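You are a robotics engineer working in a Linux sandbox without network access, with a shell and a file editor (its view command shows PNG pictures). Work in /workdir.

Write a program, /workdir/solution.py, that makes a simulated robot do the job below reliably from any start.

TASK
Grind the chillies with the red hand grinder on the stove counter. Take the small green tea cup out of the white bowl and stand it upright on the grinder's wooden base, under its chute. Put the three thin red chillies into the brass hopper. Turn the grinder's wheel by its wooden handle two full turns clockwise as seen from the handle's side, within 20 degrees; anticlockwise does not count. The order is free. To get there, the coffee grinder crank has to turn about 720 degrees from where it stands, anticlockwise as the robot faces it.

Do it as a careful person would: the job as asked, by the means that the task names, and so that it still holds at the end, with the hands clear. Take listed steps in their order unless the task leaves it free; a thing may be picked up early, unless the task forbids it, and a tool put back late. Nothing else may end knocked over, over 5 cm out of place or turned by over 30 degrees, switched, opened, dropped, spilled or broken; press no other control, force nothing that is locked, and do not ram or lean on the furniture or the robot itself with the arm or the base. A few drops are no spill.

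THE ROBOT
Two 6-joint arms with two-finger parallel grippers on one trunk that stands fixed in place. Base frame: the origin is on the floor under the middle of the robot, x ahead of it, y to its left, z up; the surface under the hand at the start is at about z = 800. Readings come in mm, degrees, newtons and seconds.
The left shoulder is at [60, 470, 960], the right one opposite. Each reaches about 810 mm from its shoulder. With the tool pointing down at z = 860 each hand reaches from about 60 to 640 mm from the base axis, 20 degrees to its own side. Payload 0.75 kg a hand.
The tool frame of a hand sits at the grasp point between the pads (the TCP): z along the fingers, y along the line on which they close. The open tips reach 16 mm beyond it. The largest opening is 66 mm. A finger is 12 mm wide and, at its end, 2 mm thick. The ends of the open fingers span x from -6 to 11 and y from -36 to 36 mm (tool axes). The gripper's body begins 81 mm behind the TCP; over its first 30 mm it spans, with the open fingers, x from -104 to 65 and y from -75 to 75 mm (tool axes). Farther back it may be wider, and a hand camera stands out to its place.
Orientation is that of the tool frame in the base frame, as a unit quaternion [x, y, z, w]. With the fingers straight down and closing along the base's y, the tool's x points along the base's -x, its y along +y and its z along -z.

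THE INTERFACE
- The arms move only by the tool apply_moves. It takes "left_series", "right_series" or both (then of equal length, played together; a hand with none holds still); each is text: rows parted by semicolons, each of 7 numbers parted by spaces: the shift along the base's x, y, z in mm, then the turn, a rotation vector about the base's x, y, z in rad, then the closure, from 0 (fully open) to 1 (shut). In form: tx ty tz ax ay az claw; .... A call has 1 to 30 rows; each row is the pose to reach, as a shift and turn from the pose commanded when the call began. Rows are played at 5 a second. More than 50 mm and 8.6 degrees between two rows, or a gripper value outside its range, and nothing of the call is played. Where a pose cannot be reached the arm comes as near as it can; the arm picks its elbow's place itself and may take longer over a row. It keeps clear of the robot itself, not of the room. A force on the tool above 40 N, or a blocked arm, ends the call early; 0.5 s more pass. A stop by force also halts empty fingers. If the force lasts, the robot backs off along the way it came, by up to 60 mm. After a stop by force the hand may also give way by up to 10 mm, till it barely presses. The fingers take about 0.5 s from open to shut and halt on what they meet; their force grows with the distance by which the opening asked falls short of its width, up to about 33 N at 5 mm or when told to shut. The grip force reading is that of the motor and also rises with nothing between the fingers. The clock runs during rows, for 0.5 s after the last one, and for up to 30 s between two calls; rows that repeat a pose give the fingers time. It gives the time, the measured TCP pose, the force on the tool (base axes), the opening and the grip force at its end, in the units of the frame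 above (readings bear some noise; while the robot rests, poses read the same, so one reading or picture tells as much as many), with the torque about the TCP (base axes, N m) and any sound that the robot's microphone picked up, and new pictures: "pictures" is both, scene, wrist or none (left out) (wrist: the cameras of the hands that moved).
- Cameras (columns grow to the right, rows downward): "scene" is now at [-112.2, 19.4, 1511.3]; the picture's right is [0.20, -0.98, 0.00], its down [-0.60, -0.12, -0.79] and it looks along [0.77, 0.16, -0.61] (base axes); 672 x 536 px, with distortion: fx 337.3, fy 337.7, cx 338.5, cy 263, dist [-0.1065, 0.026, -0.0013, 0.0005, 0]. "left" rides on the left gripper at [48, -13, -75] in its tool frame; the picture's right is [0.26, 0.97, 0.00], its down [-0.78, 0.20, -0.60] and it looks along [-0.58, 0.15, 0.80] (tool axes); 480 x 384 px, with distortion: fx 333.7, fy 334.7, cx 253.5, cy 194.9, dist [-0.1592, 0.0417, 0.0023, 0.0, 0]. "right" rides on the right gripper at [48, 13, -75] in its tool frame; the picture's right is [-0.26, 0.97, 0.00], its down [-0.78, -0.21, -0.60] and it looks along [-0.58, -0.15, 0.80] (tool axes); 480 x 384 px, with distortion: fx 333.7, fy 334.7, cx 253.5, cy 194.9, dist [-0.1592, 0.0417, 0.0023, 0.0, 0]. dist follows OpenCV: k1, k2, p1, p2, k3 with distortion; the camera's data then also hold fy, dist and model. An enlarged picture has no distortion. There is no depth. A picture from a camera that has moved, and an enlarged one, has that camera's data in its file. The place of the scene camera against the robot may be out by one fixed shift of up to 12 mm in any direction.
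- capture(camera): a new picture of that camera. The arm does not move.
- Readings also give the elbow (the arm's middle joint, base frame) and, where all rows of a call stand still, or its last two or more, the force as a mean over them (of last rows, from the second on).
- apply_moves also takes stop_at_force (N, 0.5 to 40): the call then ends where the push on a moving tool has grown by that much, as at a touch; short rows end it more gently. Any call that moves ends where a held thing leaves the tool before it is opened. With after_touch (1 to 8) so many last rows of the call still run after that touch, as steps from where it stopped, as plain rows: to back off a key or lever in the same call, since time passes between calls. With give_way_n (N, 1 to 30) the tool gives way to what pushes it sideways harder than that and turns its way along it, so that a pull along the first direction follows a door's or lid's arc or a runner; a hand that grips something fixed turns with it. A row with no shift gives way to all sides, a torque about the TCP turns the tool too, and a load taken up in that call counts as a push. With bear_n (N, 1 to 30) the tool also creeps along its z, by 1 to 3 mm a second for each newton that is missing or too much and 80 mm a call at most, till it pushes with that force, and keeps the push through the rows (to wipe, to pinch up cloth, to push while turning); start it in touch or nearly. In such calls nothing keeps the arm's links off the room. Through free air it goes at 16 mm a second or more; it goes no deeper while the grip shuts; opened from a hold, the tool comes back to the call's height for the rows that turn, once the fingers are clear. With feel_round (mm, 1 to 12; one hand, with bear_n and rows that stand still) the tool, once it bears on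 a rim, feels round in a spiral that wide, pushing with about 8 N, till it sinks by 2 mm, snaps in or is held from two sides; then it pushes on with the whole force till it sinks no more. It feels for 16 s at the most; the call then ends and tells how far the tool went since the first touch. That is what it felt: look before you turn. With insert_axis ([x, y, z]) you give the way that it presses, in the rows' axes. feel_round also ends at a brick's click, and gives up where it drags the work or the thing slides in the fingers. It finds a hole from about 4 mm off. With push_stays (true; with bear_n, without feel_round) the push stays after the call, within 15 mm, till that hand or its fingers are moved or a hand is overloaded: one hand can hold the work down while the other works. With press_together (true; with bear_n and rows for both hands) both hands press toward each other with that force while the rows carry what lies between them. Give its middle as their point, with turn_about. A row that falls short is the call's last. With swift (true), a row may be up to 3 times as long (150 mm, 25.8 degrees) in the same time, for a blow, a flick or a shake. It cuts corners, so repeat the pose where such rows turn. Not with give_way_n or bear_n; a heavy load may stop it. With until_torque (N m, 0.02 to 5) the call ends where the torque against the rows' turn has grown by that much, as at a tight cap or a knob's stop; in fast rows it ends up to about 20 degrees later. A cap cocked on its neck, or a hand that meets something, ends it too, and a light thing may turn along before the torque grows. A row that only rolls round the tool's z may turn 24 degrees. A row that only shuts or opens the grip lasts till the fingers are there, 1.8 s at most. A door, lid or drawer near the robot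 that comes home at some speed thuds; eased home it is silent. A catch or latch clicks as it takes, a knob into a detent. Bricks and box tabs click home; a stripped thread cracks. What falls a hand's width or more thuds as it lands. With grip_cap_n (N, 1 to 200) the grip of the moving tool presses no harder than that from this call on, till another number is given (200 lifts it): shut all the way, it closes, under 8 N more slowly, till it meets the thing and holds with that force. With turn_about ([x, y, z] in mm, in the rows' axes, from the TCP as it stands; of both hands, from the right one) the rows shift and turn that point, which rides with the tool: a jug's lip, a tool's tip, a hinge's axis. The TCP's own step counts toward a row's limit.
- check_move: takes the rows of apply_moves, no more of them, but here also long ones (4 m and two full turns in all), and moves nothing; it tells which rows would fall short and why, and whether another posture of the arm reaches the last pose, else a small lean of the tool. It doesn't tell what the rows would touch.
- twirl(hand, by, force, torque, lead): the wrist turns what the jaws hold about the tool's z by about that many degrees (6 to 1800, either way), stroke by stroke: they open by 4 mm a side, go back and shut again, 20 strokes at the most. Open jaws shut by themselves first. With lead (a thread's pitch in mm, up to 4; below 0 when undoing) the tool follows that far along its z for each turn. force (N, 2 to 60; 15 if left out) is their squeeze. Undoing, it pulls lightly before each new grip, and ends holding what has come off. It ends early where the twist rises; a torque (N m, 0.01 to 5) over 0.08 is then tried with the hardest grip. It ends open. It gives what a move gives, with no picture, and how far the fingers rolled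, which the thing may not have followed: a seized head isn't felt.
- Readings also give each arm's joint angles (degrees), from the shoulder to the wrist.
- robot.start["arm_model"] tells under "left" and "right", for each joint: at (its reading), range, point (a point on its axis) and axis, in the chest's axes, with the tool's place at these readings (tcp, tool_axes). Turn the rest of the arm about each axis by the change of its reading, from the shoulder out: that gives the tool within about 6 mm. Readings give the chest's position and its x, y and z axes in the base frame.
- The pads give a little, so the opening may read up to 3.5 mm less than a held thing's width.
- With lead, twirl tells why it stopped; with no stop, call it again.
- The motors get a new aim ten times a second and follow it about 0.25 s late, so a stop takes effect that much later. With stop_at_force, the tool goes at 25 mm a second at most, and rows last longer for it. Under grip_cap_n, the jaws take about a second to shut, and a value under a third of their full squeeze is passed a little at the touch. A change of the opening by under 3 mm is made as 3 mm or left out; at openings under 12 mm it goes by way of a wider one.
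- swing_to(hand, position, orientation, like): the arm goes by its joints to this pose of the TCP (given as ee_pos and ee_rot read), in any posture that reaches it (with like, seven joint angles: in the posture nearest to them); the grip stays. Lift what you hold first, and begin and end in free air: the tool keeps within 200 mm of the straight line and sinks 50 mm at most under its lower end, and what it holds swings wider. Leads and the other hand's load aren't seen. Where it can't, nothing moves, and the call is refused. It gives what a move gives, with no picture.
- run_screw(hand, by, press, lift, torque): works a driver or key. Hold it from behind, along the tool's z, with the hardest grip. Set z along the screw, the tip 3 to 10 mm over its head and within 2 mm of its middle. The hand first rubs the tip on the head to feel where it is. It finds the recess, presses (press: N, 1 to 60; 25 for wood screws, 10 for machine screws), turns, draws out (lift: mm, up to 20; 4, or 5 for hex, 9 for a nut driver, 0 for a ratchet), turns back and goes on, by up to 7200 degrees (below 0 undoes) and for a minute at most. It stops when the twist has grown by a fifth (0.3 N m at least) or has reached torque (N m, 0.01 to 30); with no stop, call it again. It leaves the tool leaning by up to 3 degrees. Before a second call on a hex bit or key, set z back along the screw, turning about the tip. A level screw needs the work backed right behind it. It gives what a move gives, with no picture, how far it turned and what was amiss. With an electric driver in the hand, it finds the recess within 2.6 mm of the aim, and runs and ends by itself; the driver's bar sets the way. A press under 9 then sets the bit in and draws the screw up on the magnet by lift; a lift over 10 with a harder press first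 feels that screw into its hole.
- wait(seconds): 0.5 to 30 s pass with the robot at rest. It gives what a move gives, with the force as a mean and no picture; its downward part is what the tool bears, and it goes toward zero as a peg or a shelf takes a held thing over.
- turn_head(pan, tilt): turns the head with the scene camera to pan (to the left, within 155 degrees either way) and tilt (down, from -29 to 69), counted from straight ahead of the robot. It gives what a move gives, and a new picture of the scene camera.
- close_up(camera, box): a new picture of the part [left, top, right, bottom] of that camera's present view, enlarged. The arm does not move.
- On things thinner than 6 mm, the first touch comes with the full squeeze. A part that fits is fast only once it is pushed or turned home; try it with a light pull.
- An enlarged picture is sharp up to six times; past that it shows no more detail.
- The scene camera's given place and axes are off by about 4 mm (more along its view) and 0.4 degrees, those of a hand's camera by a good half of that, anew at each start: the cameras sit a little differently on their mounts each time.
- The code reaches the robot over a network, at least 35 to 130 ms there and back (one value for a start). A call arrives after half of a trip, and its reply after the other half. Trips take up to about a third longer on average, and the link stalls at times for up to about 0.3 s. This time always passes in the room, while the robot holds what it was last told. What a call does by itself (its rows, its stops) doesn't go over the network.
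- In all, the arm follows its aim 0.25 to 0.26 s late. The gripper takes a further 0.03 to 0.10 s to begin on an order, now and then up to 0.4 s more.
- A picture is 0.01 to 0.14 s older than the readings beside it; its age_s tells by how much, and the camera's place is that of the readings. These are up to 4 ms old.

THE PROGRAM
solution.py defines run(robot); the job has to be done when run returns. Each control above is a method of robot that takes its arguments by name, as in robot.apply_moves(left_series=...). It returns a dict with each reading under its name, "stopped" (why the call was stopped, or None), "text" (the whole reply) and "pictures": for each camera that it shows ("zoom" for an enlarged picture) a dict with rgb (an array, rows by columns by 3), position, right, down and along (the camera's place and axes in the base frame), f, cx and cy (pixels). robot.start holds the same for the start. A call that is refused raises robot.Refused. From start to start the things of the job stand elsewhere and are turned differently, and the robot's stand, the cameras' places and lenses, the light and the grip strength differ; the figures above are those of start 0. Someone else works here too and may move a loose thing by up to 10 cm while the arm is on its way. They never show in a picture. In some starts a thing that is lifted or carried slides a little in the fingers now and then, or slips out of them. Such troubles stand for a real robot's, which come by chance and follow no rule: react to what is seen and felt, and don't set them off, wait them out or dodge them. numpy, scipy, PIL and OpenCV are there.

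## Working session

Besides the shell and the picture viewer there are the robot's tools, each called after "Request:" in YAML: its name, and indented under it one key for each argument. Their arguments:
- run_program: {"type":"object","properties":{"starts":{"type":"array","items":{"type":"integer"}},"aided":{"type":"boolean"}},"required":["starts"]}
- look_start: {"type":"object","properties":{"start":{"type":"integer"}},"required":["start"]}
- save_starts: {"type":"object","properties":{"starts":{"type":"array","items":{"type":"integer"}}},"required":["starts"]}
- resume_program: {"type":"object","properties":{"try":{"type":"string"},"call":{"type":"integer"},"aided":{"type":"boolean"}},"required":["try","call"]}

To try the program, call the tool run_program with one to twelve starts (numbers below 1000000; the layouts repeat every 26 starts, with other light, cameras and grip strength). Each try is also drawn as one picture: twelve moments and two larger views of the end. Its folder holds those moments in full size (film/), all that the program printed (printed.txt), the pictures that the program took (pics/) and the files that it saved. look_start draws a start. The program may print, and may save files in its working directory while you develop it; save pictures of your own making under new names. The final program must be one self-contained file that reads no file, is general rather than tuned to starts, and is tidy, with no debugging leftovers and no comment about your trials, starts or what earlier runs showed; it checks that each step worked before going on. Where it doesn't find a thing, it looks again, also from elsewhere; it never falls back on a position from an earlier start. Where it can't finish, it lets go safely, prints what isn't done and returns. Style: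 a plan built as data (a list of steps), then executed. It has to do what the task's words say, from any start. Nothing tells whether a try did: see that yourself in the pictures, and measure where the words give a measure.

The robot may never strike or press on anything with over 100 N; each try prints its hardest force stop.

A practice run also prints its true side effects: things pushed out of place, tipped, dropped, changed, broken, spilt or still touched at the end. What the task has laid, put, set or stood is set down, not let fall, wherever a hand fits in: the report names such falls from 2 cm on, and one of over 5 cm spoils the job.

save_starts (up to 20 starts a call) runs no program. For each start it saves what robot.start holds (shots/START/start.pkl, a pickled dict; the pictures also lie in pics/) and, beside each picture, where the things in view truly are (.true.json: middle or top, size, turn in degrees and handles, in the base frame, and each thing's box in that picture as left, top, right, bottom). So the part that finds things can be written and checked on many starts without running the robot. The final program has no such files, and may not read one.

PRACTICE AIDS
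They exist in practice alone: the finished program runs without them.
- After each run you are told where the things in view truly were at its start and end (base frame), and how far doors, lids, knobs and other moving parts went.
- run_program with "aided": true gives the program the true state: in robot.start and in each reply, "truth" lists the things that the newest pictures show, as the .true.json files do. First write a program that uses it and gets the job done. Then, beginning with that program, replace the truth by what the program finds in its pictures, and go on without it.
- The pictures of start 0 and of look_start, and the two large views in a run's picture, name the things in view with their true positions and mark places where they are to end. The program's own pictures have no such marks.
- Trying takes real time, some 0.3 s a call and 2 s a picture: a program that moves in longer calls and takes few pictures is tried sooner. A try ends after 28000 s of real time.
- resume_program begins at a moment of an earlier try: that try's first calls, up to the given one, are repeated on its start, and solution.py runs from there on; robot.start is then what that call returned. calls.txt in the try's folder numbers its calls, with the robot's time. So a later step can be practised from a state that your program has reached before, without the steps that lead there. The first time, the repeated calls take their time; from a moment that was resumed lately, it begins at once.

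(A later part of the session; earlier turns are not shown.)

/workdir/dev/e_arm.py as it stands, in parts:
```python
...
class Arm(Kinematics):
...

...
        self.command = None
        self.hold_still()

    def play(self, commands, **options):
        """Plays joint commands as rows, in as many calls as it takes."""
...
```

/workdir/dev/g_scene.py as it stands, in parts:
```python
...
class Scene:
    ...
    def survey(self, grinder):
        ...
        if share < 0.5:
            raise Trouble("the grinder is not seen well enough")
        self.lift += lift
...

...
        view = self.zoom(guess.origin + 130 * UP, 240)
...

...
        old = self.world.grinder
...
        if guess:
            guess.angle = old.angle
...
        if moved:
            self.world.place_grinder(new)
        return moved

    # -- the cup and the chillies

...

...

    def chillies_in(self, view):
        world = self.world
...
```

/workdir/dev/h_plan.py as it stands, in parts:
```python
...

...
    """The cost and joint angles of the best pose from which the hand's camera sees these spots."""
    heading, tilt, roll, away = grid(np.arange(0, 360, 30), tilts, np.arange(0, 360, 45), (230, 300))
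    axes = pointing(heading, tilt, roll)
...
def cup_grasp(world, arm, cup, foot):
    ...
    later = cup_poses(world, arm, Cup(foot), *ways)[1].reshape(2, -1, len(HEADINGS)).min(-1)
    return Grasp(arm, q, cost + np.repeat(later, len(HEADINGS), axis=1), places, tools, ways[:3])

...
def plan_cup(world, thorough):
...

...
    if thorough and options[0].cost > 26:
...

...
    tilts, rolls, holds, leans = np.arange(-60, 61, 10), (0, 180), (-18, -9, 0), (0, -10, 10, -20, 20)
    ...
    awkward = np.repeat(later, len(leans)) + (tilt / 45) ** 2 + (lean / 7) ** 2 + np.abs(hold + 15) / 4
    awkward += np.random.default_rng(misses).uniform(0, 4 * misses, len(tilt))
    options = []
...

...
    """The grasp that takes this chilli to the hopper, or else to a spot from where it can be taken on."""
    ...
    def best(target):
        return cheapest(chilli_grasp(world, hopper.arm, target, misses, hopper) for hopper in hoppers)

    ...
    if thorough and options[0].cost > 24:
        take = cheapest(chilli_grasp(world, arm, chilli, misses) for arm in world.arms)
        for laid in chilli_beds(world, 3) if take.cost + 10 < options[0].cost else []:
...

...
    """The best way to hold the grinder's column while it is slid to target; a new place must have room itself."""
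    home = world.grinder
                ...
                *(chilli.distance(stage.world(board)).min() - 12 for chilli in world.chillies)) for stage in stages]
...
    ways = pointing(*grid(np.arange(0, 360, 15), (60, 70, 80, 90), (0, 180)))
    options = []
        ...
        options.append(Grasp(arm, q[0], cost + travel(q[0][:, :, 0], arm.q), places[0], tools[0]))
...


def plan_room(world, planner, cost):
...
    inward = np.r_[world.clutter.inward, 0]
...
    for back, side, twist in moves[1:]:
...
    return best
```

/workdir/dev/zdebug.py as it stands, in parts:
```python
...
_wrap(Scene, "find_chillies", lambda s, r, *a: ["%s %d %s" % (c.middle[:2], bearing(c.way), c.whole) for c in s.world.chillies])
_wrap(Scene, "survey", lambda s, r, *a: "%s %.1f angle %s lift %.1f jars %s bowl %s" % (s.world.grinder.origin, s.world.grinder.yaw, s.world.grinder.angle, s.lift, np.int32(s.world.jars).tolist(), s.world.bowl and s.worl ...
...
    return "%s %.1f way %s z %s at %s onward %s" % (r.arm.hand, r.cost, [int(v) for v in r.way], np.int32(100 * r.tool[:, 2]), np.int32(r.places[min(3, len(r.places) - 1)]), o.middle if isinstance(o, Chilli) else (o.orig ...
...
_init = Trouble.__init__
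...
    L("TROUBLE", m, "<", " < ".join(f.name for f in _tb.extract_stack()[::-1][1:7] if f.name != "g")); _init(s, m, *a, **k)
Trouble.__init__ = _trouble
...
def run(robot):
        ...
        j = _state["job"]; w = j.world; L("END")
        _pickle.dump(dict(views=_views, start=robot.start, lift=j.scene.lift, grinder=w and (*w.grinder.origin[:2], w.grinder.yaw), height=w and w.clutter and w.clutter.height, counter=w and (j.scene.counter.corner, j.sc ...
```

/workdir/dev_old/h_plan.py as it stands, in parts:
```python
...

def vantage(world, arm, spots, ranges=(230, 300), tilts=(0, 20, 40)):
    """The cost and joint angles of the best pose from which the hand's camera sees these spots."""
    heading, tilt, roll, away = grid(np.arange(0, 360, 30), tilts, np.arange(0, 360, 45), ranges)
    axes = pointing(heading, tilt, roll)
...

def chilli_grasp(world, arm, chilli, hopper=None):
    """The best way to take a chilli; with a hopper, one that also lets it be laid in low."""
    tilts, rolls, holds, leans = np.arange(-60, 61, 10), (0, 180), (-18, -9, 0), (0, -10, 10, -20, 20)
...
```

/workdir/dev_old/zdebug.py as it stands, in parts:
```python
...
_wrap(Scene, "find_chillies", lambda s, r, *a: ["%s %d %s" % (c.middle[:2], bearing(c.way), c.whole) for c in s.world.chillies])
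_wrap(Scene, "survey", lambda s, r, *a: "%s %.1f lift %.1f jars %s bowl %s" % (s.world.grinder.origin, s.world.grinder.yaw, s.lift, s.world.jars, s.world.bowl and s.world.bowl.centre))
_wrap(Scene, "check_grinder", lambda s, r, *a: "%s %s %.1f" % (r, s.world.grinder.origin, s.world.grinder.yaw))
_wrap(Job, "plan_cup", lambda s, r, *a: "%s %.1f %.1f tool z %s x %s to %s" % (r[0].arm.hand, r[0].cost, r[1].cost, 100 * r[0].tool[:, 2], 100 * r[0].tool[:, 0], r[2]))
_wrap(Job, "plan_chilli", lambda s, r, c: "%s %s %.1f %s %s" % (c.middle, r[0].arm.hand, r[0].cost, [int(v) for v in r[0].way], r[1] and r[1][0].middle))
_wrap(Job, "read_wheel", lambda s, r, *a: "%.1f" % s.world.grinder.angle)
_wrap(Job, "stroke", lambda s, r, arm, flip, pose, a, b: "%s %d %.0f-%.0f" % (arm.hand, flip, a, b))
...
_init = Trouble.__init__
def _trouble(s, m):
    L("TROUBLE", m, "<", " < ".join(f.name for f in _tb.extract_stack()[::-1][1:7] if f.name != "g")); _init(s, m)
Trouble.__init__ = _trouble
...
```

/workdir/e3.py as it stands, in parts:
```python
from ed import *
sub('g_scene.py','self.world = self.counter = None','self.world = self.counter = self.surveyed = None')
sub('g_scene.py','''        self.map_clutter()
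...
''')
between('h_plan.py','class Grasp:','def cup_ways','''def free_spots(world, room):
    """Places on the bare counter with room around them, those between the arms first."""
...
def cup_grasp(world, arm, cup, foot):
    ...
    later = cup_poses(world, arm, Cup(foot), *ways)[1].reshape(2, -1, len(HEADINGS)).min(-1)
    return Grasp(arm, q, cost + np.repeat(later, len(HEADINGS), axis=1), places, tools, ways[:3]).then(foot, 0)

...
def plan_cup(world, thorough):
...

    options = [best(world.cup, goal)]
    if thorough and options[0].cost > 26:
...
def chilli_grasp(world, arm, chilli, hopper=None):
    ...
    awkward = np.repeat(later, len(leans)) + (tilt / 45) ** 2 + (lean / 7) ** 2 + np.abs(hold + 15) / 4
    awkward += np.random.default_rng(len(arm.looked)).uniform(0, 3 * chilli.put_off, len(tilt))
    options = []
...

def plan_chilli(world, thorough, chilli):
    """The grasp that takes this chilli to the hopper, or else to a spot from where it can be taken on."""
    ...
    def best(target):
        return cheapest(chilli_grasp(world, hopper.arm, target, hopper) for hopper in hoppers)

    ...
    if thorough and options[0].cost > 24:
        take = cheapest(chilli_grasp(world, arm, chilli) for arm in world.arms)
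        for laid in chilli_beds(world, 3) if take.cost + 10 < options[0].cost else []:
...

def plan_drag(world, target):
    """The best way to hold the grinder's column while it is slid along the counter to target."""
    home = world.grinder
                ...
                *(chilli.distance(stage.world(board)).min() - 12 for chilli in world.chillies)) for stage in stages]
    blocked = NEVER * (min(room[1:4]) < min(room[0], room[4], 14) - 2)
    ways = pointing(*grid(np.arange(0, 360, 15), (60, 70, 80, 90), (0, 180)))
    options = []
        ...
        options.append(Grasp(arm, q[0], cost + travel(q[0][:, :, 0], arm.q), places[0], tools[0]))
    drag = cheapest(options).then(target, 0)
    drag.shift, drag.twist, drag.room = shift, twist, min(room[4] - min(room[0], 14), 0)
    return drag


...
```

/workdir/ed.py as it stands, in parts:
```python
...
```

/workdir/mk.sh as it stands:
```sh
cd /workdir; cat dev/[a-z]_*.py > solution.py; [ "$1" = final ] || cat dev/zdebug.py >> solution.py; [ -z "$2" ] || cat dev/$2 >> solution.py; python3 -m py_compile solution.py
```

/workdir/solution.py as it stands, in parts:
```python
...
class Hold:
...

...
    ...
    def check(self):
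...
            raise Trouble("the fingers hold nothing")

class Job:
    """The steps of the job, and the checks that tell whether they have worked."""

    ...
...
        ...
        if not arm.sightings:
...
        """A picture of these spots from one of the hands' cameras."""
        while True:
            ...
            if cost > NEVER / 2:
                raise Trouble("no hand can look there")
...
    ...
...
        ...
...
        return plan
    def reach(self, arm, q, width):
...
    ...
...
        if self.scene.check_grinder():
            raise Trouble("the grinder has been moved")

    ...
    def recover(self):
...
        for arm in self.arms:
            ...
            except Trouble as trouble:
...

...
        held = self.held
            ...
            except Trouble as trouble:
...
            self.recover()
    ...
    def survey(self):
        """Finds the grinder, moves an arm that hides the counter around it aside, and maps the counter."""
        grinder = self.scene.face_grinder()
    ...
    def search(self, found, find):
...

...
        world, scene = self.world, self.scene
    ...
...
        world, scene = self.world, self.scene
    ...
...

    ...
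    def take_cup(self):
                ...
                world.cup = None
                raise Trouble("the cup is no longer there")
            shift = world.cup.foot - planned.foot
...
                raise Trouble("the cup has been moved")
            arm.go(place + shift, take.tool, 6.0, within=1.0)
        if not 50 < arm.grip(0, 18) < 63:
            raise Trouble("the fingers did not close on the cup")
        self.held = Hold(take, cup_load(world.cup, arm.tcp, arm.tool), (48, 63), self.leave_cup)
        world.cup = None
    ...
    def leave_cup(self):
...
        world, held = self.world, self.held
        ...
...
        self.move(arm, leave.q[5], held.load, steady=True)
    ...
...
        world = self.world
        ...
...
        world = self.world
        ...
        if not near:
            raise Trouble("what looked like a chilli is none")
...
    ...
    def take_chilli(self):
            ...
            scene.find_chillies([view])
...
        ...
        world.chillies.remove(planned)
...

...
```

```bash
cd /workdir; cat > e4.py <<'E'
from ed import *
sub('h_plan.py','def chilli_grasp(world, arm, chilli, hopper=None):\n    """The best way to take a chilli; with a hopper, one that also lets it be laid in low."""','def chilli_grasp(world, arm, chilli, misses, hopper=None):\n    """The best way to take a chilli, varied after misses; with a hopper, one that also lets it be laid in low."""')
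sub('h_plan.py','np.random.default_rng(len(arm.looked)).uniform(0, 3 * chilli.put_off, len(tilt))','np.random.default_rng(misses).uniform(0, 4 * misses, len(tilt))')
sub('h_plan.py','def plan_chilli(world, thorough, chilli):','def plan_chilli(world, thorough, chilli, misses):')
sub('h_plan.py','chilli_grasp(world, hopper.arm, target, hopper)','chilli_grasp(world, hopper.arm, target, misses, hopper)')
sub('h_plan.py','chilli_grasp(world, arm, chilli) for','chilli_grasp(world, arm, chilli, misses) for')
sub('h_plan.py','''    options = [best(world.cup, goal)]''','''    options = [best(world.cup, goal).then(None, 0)]''')
sub('h_plan.py','places, tools, ways[:3]).then(foot, 0)','places, tools, ways[:3])')
sub('h_plan.py','''    drag = cheapest(options).then(target, 0)
    drag.shift, drag.twist, drag.room = shift, twist, min(room[4] - min(room[0], 14), 0)
    return drag
''','''    return cheapest(options).then(target, 0)
''')
sub('h_plan.py','def plan_drag(world, target):\n    """The best way to hold the grinder\'s column while it is slid along the counter to target."""','def plan_drag(world, target, new=False):\n    """The best way to hold the grinder\'s column while it is slid to target; a new place must have room itself."""')
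sub('h_plan.py','''    blocked = NEVER * (min(room[1:4]) < min(room[0], room[4], 14) - 2)
''','''    blocked = NEVER * (min(room) < min(room[0], 14 if new else room[-1], 14) - 2)
''')
between('h_plan.py','def plan_room',None,'''def plan_room(world, planner, cost):
    """A place for the grinder where planner finds a plan that is well below this cost, or None."""
    inward = np.r_[world.clutter.inward, 0]
    moves = sorted(np.array(grid((0, 45, 90), (0, -45, 45), np.arange(-60, 61, 30))).T, key=norm)
    best, cost = None, 0.7 * min(cost, NEVER / 4)
    for back, side, twist in moves[1:]:
        target = world.grinder.moved(side * np.cross(UP, inward) - back * inward, twist)
        total = 0.25 * norm(np.array([back, side, twist])) + 2 * plan_drag(world, target, new=True).cost
        if total < cost - 24:
            total += planner(world.supposing(target), False).cost
            best, cost = (target, total) if total < cost else (best, cost)
    return best
''')
between('g_scene.py','    def check_grinder','    # -- the cup and','''    def fit_near(self, guess):
        view = self.zoom(guess.origin + 130 * UP, 240)
        grinder, _, share = fit_grinder(view, arm_shadow(view, self.arms), guess)
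        return share, grinder

    def check_grinder(self, anew=False):
        """Looks whether the grinder is where it was, or seeks it anew; tells whether it has moved."""
        old = self.world.grinder
        share, new = self.fit_near(old)
        guess = spot_grinder(self.whole()) if share < 0.5 or anew else None
        if guess:
            guess.angle = old.angle
            share, new = max((share, new), self.fit_near(guess), key=lambda fit: fit[0])
        moved = share >= 0.5 and (anew or norm(new.origin - old.origin) + 2 * abs(wrap(new.yaw - old.yaw)) > 7)
        if moved:
            self.world.place_grinder(new)
        return moved

''')
sub('e_arm.py','''    def play(self, commands''','''    def relax(self):
        """Stops pushing: the pose that the arm has becomes the commanded one."""
        self.command = None
        self.hold_still()

    def play(self, commands''')
sub('zdebug.py','''_wrap(Job, "plan_cup", lambda s, r, *a: "%s %.1f %.1f tool z %s x %s to %s" % (r[0].arm.hand, r[0].cost, r[1].cost, 100 * r[0].tool[:, 2], 100 * r[0].tool[:, 0], r[2]))
_wrap(Job, "plan_chilli", lambda s, r, c: "%s %s %.1f %s %s" % (c.middle, r[0].arm.hand, r[0].cost, [int(v) for v in r[0].way], r[1] and r[1][0].middle))
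_wrap(Job, "read_wheel", lambda s, r, *a: "%.1f" % s.world.grinder.angle)''','''def _show(s, r, *a):
    if isinstance(r, Strokes):
        return "%.0f %s" % (r.cost, " ".join("%s%d:%d/%d" % (k[0].hand[0], k[4], r.skew[k[2]], r.offset[k[2]]) for k in r.run))
    o = r.onward
    return "%s %.1f way %s z %s at %s onward %s" % (r.arm.hand, r.cost, [int(v) for v in r.way], np.int32(100 * r.tool[:, 2]), np.int32(r.places[min(3, len(r.places) - 1)]), o.middle if isinstance(o, Chilli) else (o.origin, round(o.yaw)) if isinstance(o, Grinder) else o)
_wrap(Job, "prepare", _show)
_wrap(Job, "read_wheel", lambda s, r, *a: "%s %s" % (r, s.world.grinder.angle))
_wrap(Scene, "fit_near", lambda s, r, *a: "%.2f %s %.1f" % (r[0], r[1].origin, r[1].yaw))''')
sub('zdebug.py','''_wrap(Scene, "check_grinder", lambda s, r, *a: "%s %s %.1f" % (r, s.world.grinder.origin, s.world.grinder.yaw))
''','')
between('zdebug.py','_wrap(Job, "stroke"','_init = ','''_wrap(Job, "stroke", lambda s, r, st, arm, flip, way, a, b: "%s %d %.0f-%.0f" % (arm.hand, flip, a, b))
''')
sub('zdebug.py','def _trouble(s, m):','def _trouble(s, m, *a, **k):')
sub('zdebug.py','_init(s, m)','_init(s, m, *a, **k)')
sub('zdebug.py','"%s %.1f lift %.1f jars %s bowl %s" % (s.world.grinder.origin, s.world.grinder.yaw, s.lift, s.world.jars,','"%s %.1f angle %s lift %.1f jars %s bowl %s" % (s.world.grinder.origin, s.world.grinder.yaw, s.world.grinder.angle, s.lift, np.int32(s.world.jars).tolist(),')
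sub('zdebug.py','counter=w and (','height=w and w.clutter and w.clutter.height, counter=w and (')
E
python3 e4.py
cat > dev/i_job.py <<'E'


# ---------------------------------------------------------------- the job

class Hold:
    """A thing between an arm's fingers: its grasp, balls that cover it, and the step that leaves it somewhere."""

    def __init__(self, take, load, widths, force, leave):
        self.arm, self.way, self.onward = take.arm, take.way, take.onward
        self.load, self.widths, self.force, self.leave = load, widths, force, leave
        self.troubles = 0

    @property
    def there(self):
        return self.widths[0] < self.arm.width < self.widths[1]

    @property
    def given_up(self):
        return self.troubles > 2

    def check(self):
        if not self.there:
            raise Trouble("the fingers hold nothing")


class Job:
    """The steps of the job, and the checks that tell whether they have worked."""

    CHILLIES, TURN = 3, 720.0
    ASIDE = [(-5, 30, 50, 0, 100, 0), (0, -75, 150, 0, 75, 0)]

    def __init__(self, robot):
        self.arms = [Arm(robot, hand) for hand in HANDS]
        self.scene = Scene(robot, self.arms)
        self.held = self.goal = self.home = self.last_seen = None
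        self.fed = self.misses = self.vain_searches = 0
        self.slips, self.doubt, self.untouched = [], 180, False

    @property
    def world(self):
        return self.scene.world

    # -- moving about

    def move(self, arm, q, load=None, steady=False):
        arm.follow(self.world.route(arm, q, arm.width, load, steady), 18.0 if steady else 24.0)

    def withdraw(self, arm, distance):
        arm.go(arm.tcp - distance * arm.tool[:, 2])

    def park(self, but=None):
        for arm in self.arms:
            if arm is not but and np.abs(arm.q - arm.rest).max() > 4:
                self.move(arm, arm.rest)

    def parked(self):
        return all(np.abs(arm.q - arm.rest).max() <= 4 for arm in self.arms)

    def calibrate(self, arm):
        """An arm that is new to the job learns its errors over the bare counter; tells whether it did so now."""
        world, before = self.world, len(arm.looked)
        spots = free_spots(world, 55)
        order = norm(spots - world.grinder.origin) + 2 * np.abs(norm(spots - arm.shoulder) - 500)
        spots = spread_out(spots[order.argsort()], 7)
        while len(arm.sightings) < 3 and len(arm.looked) < len(spots):
            self.park(but=arm)
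            tilts = [(0, 20, 40), (25, 35)][len(arm.looked) % 2]
            cost, q = vantage(world, arm, ring(spots[len(arm.looked)], 40, 6), tilts)
            self.move(arm, q if cost < NEVER / 2 else arm.rest)
            arm.look(self.scene.counter)
        if not arm.sightings:
            raise Trouble(f"the {arm.hand} hand's camera does not find the counter", 4)
        return len(arm.looked) > before

    def look_at(self, spots, tilts=(0, 20, 40)):
        """A picture of these spots from one of the hands' cameras."""
        while True:
            options = [(*vantage(self.world, arm, spots, tilts), arm) for arm in self.arms]
            cost, q, arm = min(options, key=lambda option: option[0] + 2 * (not option[2].sightings))
            if cost > NEVER / 2:
                raise Trouble("no hand can look there")
            if not self.calibrate(arm):
                self.park(but=arm)
                self.move(arm, q)
                return arm.look(self.scene.counter)

    def prepare(self, planner, limit=np.inf):
        """A plan for arms whose errors are known. If it costs more than limit, the grinder is first slid elsewhere."""
        plan = planner(self.world, True)
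        while plan.cost < NEVER / 2 and any([self.calibrate(arm) for arm in plan.arms]):
            plan = planner(self.world, True)
        target = plan_room(self.world, planner, plan.cost) if plan.cost > limit else None
        if target:
            self.home = self.home or self.world.grinder
            self.drag_grinder(target)
            return self.prepare(planner, max(limit, NEVER / 2))
        if plan.cost > NEVER / 2:
            raise Trouble("no hand gets there", 3)
        return plan

    def reach(self, arm, q, width):
        """Brings the open hand close to a thing."""
        self.untouched = False
        self.park(but=arm)
        if abs(arm.width - width) > 3:
            arm.grip(width)
        self.move(arm, q)
        self.expect_grinder()

    def expect_grinder(self):
        if self.scene.check_grinder():
            raise Trouble("the grinder has been moved")

    # -- mishaps

    def recover(self):
        """After a mishap, opens a hand that carries nothing and draws it back."""
        for arm in self.arms:
            try:
                if self.held and self.held.arm is arm:
                    self.held.troubles += 1
                    if self.held.there:
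                        continue
                    self.slips.append(arm.tcp)
                    self.held, self.last_seen = None, arm.tcp
                    arm.go(arm.tcp - 25 * arm.tool[:, 2] + 15 * UP)
                if arm.claw == 1:
                    arm.relax()
                    arm.grip(min(OPENING, max(arm.width + 26, 32)))
                if self.surveyed() and self.world.clearance(arm, arm.q, arm.width) < 8:
                    self.withdraw(arm, 45)
            except Trouble as trouble:
                print(f"While drawing back: {trouble}.")

    def let_go(self):
        """Sets down what a hand still carries: on a free spot, or else on whatever lies beneath it."""
        held = self.held
        try:
            held.troubles = np.inf
            held.leave()
        except Trouble:
            self.recover()
        if self.held:
            arm, self.held = held.arm, None
            path = np.array([arm.nearest(arm.tcp - down * UP, arm.tool, arm.q) for down in range(0, 400, 3)])
            free = self.world.clearance(arm, path, arm.width, load=held.load) > -1
            try:
                arm.follow(path[:max(free.argmin(), 1)], 4.0, stop_at_force=20.0)
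            except Trouble as trouble:
                print(f"While setting it down: {trouble}.")
            self.recover()

    # -- looking

    def survey(self):
        """Finds the grinder, moves an arm that hides the counter around it aside, and maps the counter."""
        grinder = self.scene.face_grinder()
        view = self.scene.wide
        pixels = view.project(np.vstack([ring(grinder.origin + z * UP, r, 24)
                                         for z, r in ((0, 130), (0, 250), (0, 330), (160, 90), (270, 60))])[None])
        for arm in self.arms:
            poses = [arm.rest, *np.array(self.ASIDE, float)]
            hides = [view.sample(ball_shadow(view, *body_balls(arm, q)), pixels).mean() for q in poses]
            if min(hides) < hides[0] - 0.06:
                arm.rest = poses[np.argmin(hides)]
                arm.follow([arm.rest])
        self.scene.whole()
        self.scene.survey(grinder)

    def surveyed(self):
        return self.world is not None and self.world.clutter is not None

    def search(self, found, find):
        """Looks over the counter with the scene camera, then with the hands' cameras; tells whether it found something.

        The hands look where the thing was last seen and into the hidden parts, and everywhere once that was in vain."""
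        world, scene = self.world, self.scene
        self.park()
        scene.check_grinder()
        find(scene.tiles())
        x, y = grid(*[np.arange(-480, 481, 16)] * 2)
        spots = world.grinder.origin + np.c_[x, y, 0 * x]
        spots[:, 2] = [world.floor(spot) for spot in spots]
        depth = world.clutter.depth(spots)
        spots = spots[(world.distance(spots + 8 * UP, ("counter", "cup")) > 3) & (depth > 10) & (depth < 400)]
        start = world.grinder.origin if self.last_seen is None else self.last_seen
        spots = spots[scene.out_of_sight(scene.wide, spots) | (norm((spots - start)[:, :2]) < 60)
                      | (self.vain_searches > 0)]
        for _ in range(8):
            if found() or not len(spots):
                break
            near = norm(spots[:, None] - spots) < 70
            group = near[(near.sum(1) - 0.15 * norm((spots - start)[:, :2])).argmax()]
            try:
                view = self.look_at(spots[group][::1 + group.sum() // 16])
                find([view])
                group |= ~scene.out_of_sight(view, spots) & (norm(spots - view.position) < 420)
            except Trouble:
                self.recover()
            spots = spots[~group]
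        self.vain_searches = 0 if found() else self.vain_searches + 1
        return bool(found())

    def look_over(self):
        """Looks whether the grinder and the cup are where they should be, and whether a chilli is left over."""
        world, scene = self.world, self.scene
        self.park()
        scene.check_grinder()
        views, stood = scene.tiles(), self.cup_stands()
        scene.find_chillies(views)
        if stood and not (scene.find_cup(views) and self.cup_stands()):
            if not scene.find_cup([self.look_at(Cup(world.grinder.world(Grinder.CUP_SPOT)).hoops(4))]):
                world.cup = None
        self.untouched = True

    def looked_over(self):
        return self.untouched

    # -- the cup

    def find_cup(self):
        if not self.search(self.cup_found, self.scene.find_cup):
            raise Trouble("the cup is nowhere to be seen", 4)

    def cup_found(self):
        return self.world.cup is not None

    def stand_cup(self):
        if self.held is None:
            self.take_cup()
        if self.held:
            self.leave_cup()

    def take_cup(self):
        world, scene = self.world, self.scene
        if not self.cup_found():
            return self.find_cup()
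        take = self.prepare(plan_cup, NEVER / 2)
        arm, planned = take.arm, world.cup
        self.last_seen = planned.foot
        self.reach(arm, take.q[0], OPENING)
        for place in take.places[2:4]:
            view = arm.look(scene.counter)
            if not scene.find_cup([view]) and not scene.glimpses_cup(view):
                world.cup = None
                raise Trouble("the cup is no longer there")
            shift = world.cup.foot - planned.foot
            if norm(shift) > 20 or world.cup.axis @ planned.axis < 0.97:
                raise Trouble("the cup has been moved")
            arm.go(place + shift, take.tool, 6.0, within=1.0)
        if not 50 < arm.grip(0, 18) < 63:
            raise Trouble("the fingers did not close on the cup")
        self.held = Hold(take, cup_load(world.cup, arm.tcp, arm.tool), (48, 63), 18, self.leave_cup)
        world.cup = None
        arm.go(take.places[4] + shift, take.tool, 8.0)
        self.held.check()

    def leave_cup(self):
        """Stands the cup in the hand under the chute, or on the counter if it has to be taken again from there."""
        world, held = self.world, self.held
        arm, feet = held.arm, [world.grinder.world(Grinder.CUP_SPOT) if held.onward is None else held.onward]
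        if held.given_up:
            feet = spread_out(free_spots(world, 55), 10) + feet
        leave = cheapest(cup_leave(world, arm, held.way, foot) for foot in feet)
        if leave.cost > NEVER / 2:
            raise Trouble("the hand cannot stand the cup there")
        self.move(arm, leave.q[5], held.load, steady=True)
        held.check()
        self.expect_grinder()
        arm.look(self.scene.counter)
        arm.go(leave.places[4], leave.tool, 8.0, within=2.0)
        arm.go(leave.places[3] - 2 * UP, leave.tool, 2.5)
        self.held, self.last_seen, world.cup = None, leave.onward, Cup(leave.onward)
        arm.grip(OPENING)
        arm.go(leave.places[0], leave.tool, 6.0)
        if not self.scene.find_cup([arm.look(self.scene.counter)]):
            world.cup = None

    def cup_stands(self):
        cup, grinder = self.world.cup, self.world.grinder
        return cup is not None and cup.upright and norm(cup.foot - grinder.world(Grinder.CUP_SPOT)) < 16

    # -- the chillies

    def feed_chilli(self):
        if self.held is None:
            self.take_chilli() if self.world.chillies else self.find_chilli()
        if self.held:
            self.leave_chilli()

    def find_chilli(self):
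        """Searches for a chilli. One that slipped right above the hopper and lies nowhere around has fallen into it."""
        world = self.world
        if self.search(lambda: world.chillies, self.scene.find_chillies):
            return
        column = world.grinder.world(Grinder.COLUMN)
        others = [place for place in self.slips if norm((place - column)[:2]) > 110 or place[2] < COUNTER + 230]
        if len(others) == len(self.slips):
            raise Trouble("no more chillies are to be seen", 7)
        self.fed, self.slips = self.fed + len(self.slips) - len(others), others

    def next_chilli(self):
        """The chilli to take next; one that was seen only in part is looked at first."""
        world = self.world
        chilli = min(world.chillies, key=lambda c: (c.put_off, not c.whole, -world.grinder.distance(c.middle)))
        chilli.put_off += 1
        if chilli.whole:
            return chilli
        world.chillies.remove(chilli)
        self.scene.find_chillies([self.look_at(ring(chilli.middle, 35, 8))])
        near = [c for c in world.chillies if norm(c.middle - chilli.middle) < 45]
        if not near:
            raise Trouble("what looked like a chilli is none")
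        near[0].put_off = chilli.put_off
        return near[0]

    def take_chilli(self):
        world, scene = self.world, self.scene
        planned, misses = self.next_chilli(), self.misses
        take = self.prepare(lambda supposed, thorough: plan_chilli(supposed, thorough, planned, misses),
                            NEVER / 2 if planned.put_off > 1 else np.inf)
        arm, (tilt, roll, hold, width) = take.arm, take.way
        self.last_seen, self.misses = planned.middle, misses + 1
        self.reach(arm, take.q[0], OPENING if world.clearance(arm, take.q[0], OPENING) > 12 else width)
        view = arm.look(scene.counter)
        seen = min(scene.chillies_in(view), key=lambda c: norm(c.middle - planned.middle), default=None)
        facing = seen.way @ planned.way if seen else 0
        if abs(facing) < 0.96 or norm(seen.middle - planned.middle) > 18 or (facing < 0 and seen.whole and not misses):
            world.chillies.remove(planned)
            scene.find_chillies([view])
            raise Trouble("the chilli does not lie as expected")
        across, shift = np.cross(UP, planned.way), seen.middle - planned.middle
        shift = shift if seen.whole else across * (shift @ across)
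        arm.grip(width)
        arm.go(take.places[1] + shift, take.tool, 10.0, within=2.5)
        self.touch_down(arm, take.places[2] + shift - min(misses, 3) * UP, take.tool)
        if not 2.5 < arm.grip(0, 10) < 14:
            raise Trouble("the fingers did not close on the chilli")
        world.chillies.remove(planned)
        self.held = Hold(take, chilli_load(tilt, roll, hold), (2.5, 14), 10, self.leave_chilli)
        arm.go(arm.tcp - 40 * take.tool[:, 2] + 8 * UP, take.tool, 8.0)
        self.held.check()
        self.misses = 0

    @staticmethod
    def touch_down(arm, place, tool):
        """Brings the finger tips to the counter, where they are to stay without pressing on it."""
        arm.go(place - 2 * UP, tool, 4.0, within=2.5, tries=1)
        arm.go(np.r_[place[:2], max(arm.tcp[2], place[2] - 2) + 0.7], tool, 1.0)

    def leave_chilli(self):
        held = self.held
        if held.given_up:
            self.lay_chilli(chilli_beds(self.world, 5))
        elif held.onward:
            self.lay_chilli([held.onward])
        else:
            self.drop_chilli()

    def lay_chilli(self, beds):
        """Lays the chilli in the hand on the counter, to be taken again from there."""
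        held = self.held
        arm, ways = held.arm, [chilli_leave(self.world, held.arm, held.way, bed) for bed in beds]
        if not ways or cheapest(ways).cost > NEVER / 2:
            raise Trouble("the hand cannot lay the chilli down")
        leave = cheapest(ways)
        self.move(arm, leave.q[0], held.load)
        held.check()
        arm.look(self.scene.counter)
        arm.go(leave.places[-1] + 2 * UP, leave.tool, 6.0)
        self.held = None
        self.world.chillies.append(leave.onward)
        arm.grip(26)
        arm.go(leave.places[0], leave.tool)

    def drop_chilli(self):
        """Lays the chilli in the hand into the hopper."""
        held = self.held
        arm, drop = held.arm, Hopper(self.world, held.arm).drop(held.load)
        if drop.cost > NEVER / 2:
            raise Trouble("the hopper is out of reach")
        self.move(arm, drop.q[0], held.load)
        held.check()
        self.expect_grinder()
        arm.look(self.scene.counter)
        arm.go(drop.places[1], drop.tool, 8.0, within=2.5)
        held.check()
        try:
            arm.go(drop.places[2], drop.tool, 5.0, within=3.0, tries=1)
        except Trouble:
            if norm(arm.tcp - drop.places[2]) > 40:
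                raise
        self.held, self.fed = None, self.fed + 1
        arm.grip(20)
        arm.go(drop.places[0], drop.tool, 8.0)

    def chillies_fed(self):
        return self.fed >= self.CHILLIES and not any(chilli.whole for chilli in self.world.chillies)

    # -- the wheel

    def read_wheel(self):
        """Measures the wheel's angle, near the one that it should have; tells whether that worked."""
        grinder = self.world.grinder
        around = np.arange(0, 360, 45) if grinder.angle is None else grinder.angle + np.arange(-40, 41, 20)
        view = self.scene.zoom(grinder.world(Grinder.HUB), 170)
        for looks_left in (3, 2, 1, 0):
            angle = crank_angle(view, arm_shadow(view, self.arms), grinder, self.doubt)
            if angle is not None:
                grinder.angle, self.doubt = angle, 30
                return True
            if looks_left:
                view = self.look_at(grinder.world(grinder.crank(around, Grinder.GRIP)), (0, 20, 40, 60))
        return False

    def find_handle(self):
        if self.world.grinder.angle is None and not self.read_wheel():
            raise Trouble("the wheel's handle is not to be seen")
        self.goal, self.doubt = self.world.grinder.angle + self.TURN, 30

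    def handle_found(self):
        return self.goal is not None

    def turn_wheel(self):
        if not self.handle_found():
            self.find_handle()
        self.read_wheel()
        if self.wheel_turned():
            return
        strokes = self.prepare(lambda supposed, _: Strokes(supposed, self.goal), 125)
        for stroke in strokes.run:
            self.stroke(strokes, *stroke)
        self.park()
        self.read_wheel()

    def stroke(self, strokes, arm, flip, way, first, last):
        """Takes the handle at one angle, leads it to another and lets go."""
        angles = np.linspace(first, last, 2 + int(abs(last - first) / 4))
        tcps, tools = strokes.pose(way, angles)
        path = arm.solve(tcps, tools, flip)[0]
        self.reach(arm, arm.solve(tcps[0] - Strokes.BACK * tools[0, :, 2], tools[0], flip)[0], Strokes.OPENING)
        self.doubt = 60
        arm.go(tcps[0], tools[0], 8.0, within=1.5)
        if not 17 < arm.grip(0, 12) < 28:
            raise Trouble("the fingers did not close on the handle")
        try:
            for part in np.array_split(path[1:], 1 + len(path) // 18):
                arm.follow(part, 10.0)
                if not 17 < arm.width < 28:
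                    raise Trouble("the handle slipped out of the fingers")
        except Trouble:
            last = angles[norm(tcps - arm.tcp).argmin()]
            raise
        finally:
            self.world.grinder.angle = last
        self.doubt = 30
        arm.grip(Strokes.OPENING)
        self.withdraw(arm, Strokes.BACK)

    def wheel_turned(self):
        return self.goal is not None and self.doubt <= 30 and -10 < self.world.grinder.angle - self.goal < 14

    # -- the grinder's place

    def drag_grinder(self, target):
        """Takes the grinder by its column and slides it along the counter."""
        drag = self.prepare(lambda supposed, _: plan_drag(supposed, target))
        arm, start = drag.arm, self.world.grinder
        self.reach(arm, drag.q[0], OPENING)
        arm.look(self.scene.counter)
        arm.go(drag.places[-1], drag.tool, 6.0, within=2.0)
        if not 35 < arm.grip(0) < 50:
            raise Trouble("the fingers did not close on the grinder's column")
        tcp, tool = arm.pose(arm.q)
        try:
            arm.go(target.world(start.local(drag.places[-1])), target.axes @ start.axes.T @ drag.tool, 4.0)
        finally:
            self.world.place_grinder(start.moved(arm.tcp - tcp, wrap(bearing(arm.tool[:, 1]) - bearing(tool[:, 1]))))
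        arm.relax()
        arm.grip(OPENING)
        self.withdraw(arm, 80)
        self.park()
        if not self.scene.check_grinder(anew=True):
            raise Trouble("the grinder is not seen well enough")

    def put_back(self):
        self.drag_grinder(self.home)

    def grinder_back(self):
        home, grinder = self.home, self.world.grinder
        return home is None or (norm(grinder.origin - home.origin) < 28 and abs(wrap(grinder.yaw - home.yaw)) < 16)


# ---------------------------------------------------------------- the plan

# Each step: what it is for, the action, the check that it has worked, and how many tries it may take.
SURVEY = ("survey the counter", Job.survey, Job.surveyed, 3)
FEED = ("put the chillies into the hopper", Job.feed_chilli, Job.chillies_fed, 20)
STAND = ("stand the cup under the chute", Job.stand_cup, Job.cup_stands, 12)
TURN = ("turn the wheel twice", Job.turn_wheel, Job.wheel_turned, 7)
PUT_BACK = ("put the grinder back", Job.put_back, Job.grinder_back, 4)
LOOK_OVER = ("look the work over", Job.look_over, Job.looked_over, 2)
PARK = ("draw the hands back", Job.park, Job.parked, 3)

PLAN = [
    SURVEY,
    ("find the wheel's handle", Job.find_handle, Job.handle_found, 2),
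    ("find the cup", Job.find_cup, Job.cup_found, 6),
    FEED,
    STAND,
    LOOK_OVER,
    FEED,
    STAND,
    TURN,
    PUT_BACK,
    LOOK_OVER,
    STAND,
    PARK,
]


def carry_out(job, name, action, check, tries):
    """Repeats a step's action until its check holds or its tries are used up."""
    while tries > 0 and not (job.held is None and check(job)):
        try:
            action(job)
            tries -= 1
        except Trouble as trouble:
            print(f"While trying to {name}: {trouble}.")
            tries -= trouble.weight
            job.recover()
    if job.held:
        job.let_go()


def run(robot):
    job = Job(robot)
    for step in PLAN:
        carry_out(job, *step)
        if not job.surveyed():
            print("Not done: the grinder was not found, so nothing was touched.")
            return
    for name, _, check, _ in (FEED, STAND, TURN, PUT_BACK, PARK):
        print(("Done: " if check(job) else "Not done: ") + name + ".")
E
cat > e5.py <<'E'
from ed import *
sub('g_scene.py','''    def chillies_in(self, view):''','''    def glimpses_cup(self, view):
        """Whether a view shows the cup's green where it is thought to be, even if too little to fit it."""
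        place = hull_shadow(view, self.world.cup.hoops()) > 0
        return (cup_colour(view)[place] > 0).sum() > 0.25 * place.sum()

    def chillies_in(self, view):''')
sub('h_plan.py','def vantage(world, arm, spots, ranges=(230, 300), tilts=(0, 20, 40)):','def vantage(world, arm, spots, tilts):')
sub('h_plan.py','np.arange(0, 360, 45), ranges)','np.arange(0, 360, 45), (230, 300))')
sub('i_job.py','''    def __init__(self, take, load, widths, force, leave):''','''    def __init__(self, take, load, widths, leave):''')
sub('i_job.py','self.load, self.widths, self.force, self.leave = load, widths, force, leave','self.load, self.widths, self.leave = load, widths, leave')
sub('i_job.py','(48, 63), 18, self','(48, 63), self')
sub('i_job.py','(2.5, 14), 10, self','(2.5, 14), self')
E
python3 e5.py; sh mk.sh; python3 -m pyflakes solution.py 2>/dev/null | head
cat > t19.py <<'E'
exec(open('dev/load.py').read())
for s in range(26):
    st,T=shot(s);v=View(st['pictures']['scene']);tg=[x for x in T if x['name']=='coffee grinder'][0];o=np.array(tg['centre'][:2]+[800.])
    v.focal=v.focal*0.6;v.dist=v.dist*0
    pixels = v.project(np.vstack([ring(o + z * UP, r, 24) for z, r in ((0, 130), (0, 250), (0, 330), (160, 90), (270, 60))])[None])
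    print(s,[[round(float(v.sample(ball_shadow(v,*body_balls(a,q)),pixels).mean()),2) for q in [a.q,*np.array(Job.ASIDE,float)]] for a in [FA(h,st) for h in HANDS]],end='; ')
E
python3 t19.py
```

```text
0 [[0.0, 0.0, 0.0], [0.0, 0.0, 0.0]]; 1 [[0.0, 0.0, 0.0], [0.0, 0.0, 0.0]]; 2 [[0.0, 0.0, 0.0], [0.0, 0.0, 0.0]]; 3 [[0.0, 0.0, 0.0], [0.0, 0.0, 0.0]]; 4 [[0.0, 0.0, 0.0], [0.0, 0.0, 0.0]]; 5 [[0.0, 0.0, 0.0], [0.0, 0.0, 0.0]]; 6 [[0.0, 0.0, 0.0], [0.0, 0.0, 0.0]]; 7 [[0.0, 0.0, 0.0], [0.0, 0.0, 0.0]]; 8 [[0.0, 0.0, 0.0], [0.0, 0.0, 0.0]]; 9 [[0.0, 0.0, 0.0], [0.0, 0.0, 0.0]]; 10 [[0.0, 0.0, 0.0], [0.0, 0.0, 0.0]]; 11 [[0.0, 0.0, 0.0], [0.0, 0.0, 0.0]]; 12 [[0.0, 0.0, 0.0], [0.0, 0.0, 0.0]]; 13 [[0.0, 0.0, 0.0], [0.0, 0.0, 0.0]]; 14 [[0.0, 0.0, 0.0], [0.0, 0.0, 0.0]]; 15 [[0.0, 0.0, 0.0], [0.0, 0.0, 0.0]]; 16 [[0.0, 0.0, 0.0], [0.0, 0.0, 0.0]]; 17 [[0.0, 0.0, 0.0], [0.0, 0.0, 0.0]]; 18 [[0.0, 0.0, 0.0], [0.0, 0.0, 0.0]]; 19 [[0.0, 0.0, 0.0], [0.0, 0.0, 0.0]]; 20 [[0.0, 0.0, 0.0], [0.3, 0.11, 0.36]]; 21 [[0.0, 0.0, 0.0], [0.0, 0.0, 0.0]]; 22 [[0.0, 0.0, 0.0], [0.0, 0.0, 0.0]]; 23 [[0.0, 0.0, 0.0], [0.0, 0.0, 0.0]]; 24 [[0.0, 0.0, 0.0], [0.0, 0.0, 0.0]]; 25 [[0.0, 0.0, 0.0], [0.0, 0.0, 0.0]]; 
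```

```bash
cd /workdir
cat > lg.sh <<'E'
for d in /workdir/runs/$1*; do echo "== $d"; grep -a "TROUBLE\|STOP\|SOUND\|Error\|prepare\|read_wheel\|END\|survey\|grip.*(0, 1[08])\|grip.*(0,)" $d/log.txt | sed 's/ < carry_out.*//; s/ < run.*//; s/  */ /g' | cut -c1-${2:-150}; done
E
cat > t20.py <<'E'
exec(open('dev/load.py').read())
def pic(f):
    d=json.load(open(f[:-4]+'.json'));d['rgb']=cv2.imread(f)[...,::-1];return d
class R:
    def __init__(s,run):
        s.start=pickle.load(open(run+'/data.pkl','rb'))['start'];s.f=sorted(glob.glob(run+'/pics/*scene.png')+glob.glob(run+'/pics/*zoom.png'))[1:]
    def nxt(s,**k):
        p=pic(s.f.pop(0));return {'pictures':{'scene':p,'zoom':p}}
    turn_head=capture=close_up=nxt
for run in sys.argv[1:]:
    j=Job(R('runs/'+run));t=time.time();j.survey();w=j.world
    print(run,time.time()-t,w.grinder.angle,np.int32(w.jars).tolist(),w.cup and w.cup.foot,w.bowl and w.bowl.centre,[(c.middle,c.whole) for c in w.chillies])
    im=cv2.resize(j.scene.counter.rgb,(310,310),interpolation=cv2.INTER_AREA)[...,::-1].copy();h=w.clutter.height
    im[...,2]=np.where(h>0,np.minimum(h*1.0+60,255),im[...,2]);im[...,1]=np.where(h>240,0,im[...,1])
    for p in w.jars: cv2.circle(im,tuple(np.int32((p[:2]-w.clutter.corner)/4)),12,(0,255,0))
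    globals().setdefault('ims',[]).append(im.transpose(1,0,2)[::-1,::-1])
cv2.imwrite('m0.png',np.hstack(ims))
E
python3 t20.py 013_start4 013_start7 013_start19 011_start16
```

```text
013_start4 9.229825496673584 -1.4042125642299652 [[722, 173, 1027], [817, -587, 1045], [712, -528, 1045]] [ 673.7 -122.   814. ] [ 670.5 -120.8  800. ] [(array([ 529.7, -184.1,  804.5]), np.True_), (array([545.9, 264.2, 804.5]), np.True_), (array([ 572. , -300.6,  804.5]), np.True_)]
013_start7 5.880146026611328 -0.7092965841293335 [[700, 107, 1027], [783, -662, 1045], [680, -596, 1045]] None None [(array([456.7, 103.6, 804.5]), np.True_), (array([ 523.2, -252.9,  804.5]), np.True_), (array([ 505. , -312.9,  804.5]), np.True_)]
013_start19 8.649821043014526 None [[688, 215, 1027], [768, -542, 1045], [675, -487, 1045]] [637.9 -80.2 814. ] [636.  -79.6 800. ] [(array([499. , -30.9, 804.5]), np.True_), (array([ 447.8, -202.7,  804.5]), np.True_), (array([518.6, 351.9, 804.5]), np.False_)]
011_start16 8.699660539627075 -0.5881796777248383 [[678, 10, 1027], [772, -768, 1045], [671, -697, 1045]] [ 630.4 -286.4  814. ] [ 627.9 -284.4  800. ] [(array([ 463.2, -246.2,  804.5]), np.True_), (array([458.4,  25.5, 804.5]), np.True_), (array([ 375.5, -370.8,  804.5]), np.True_)]
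```

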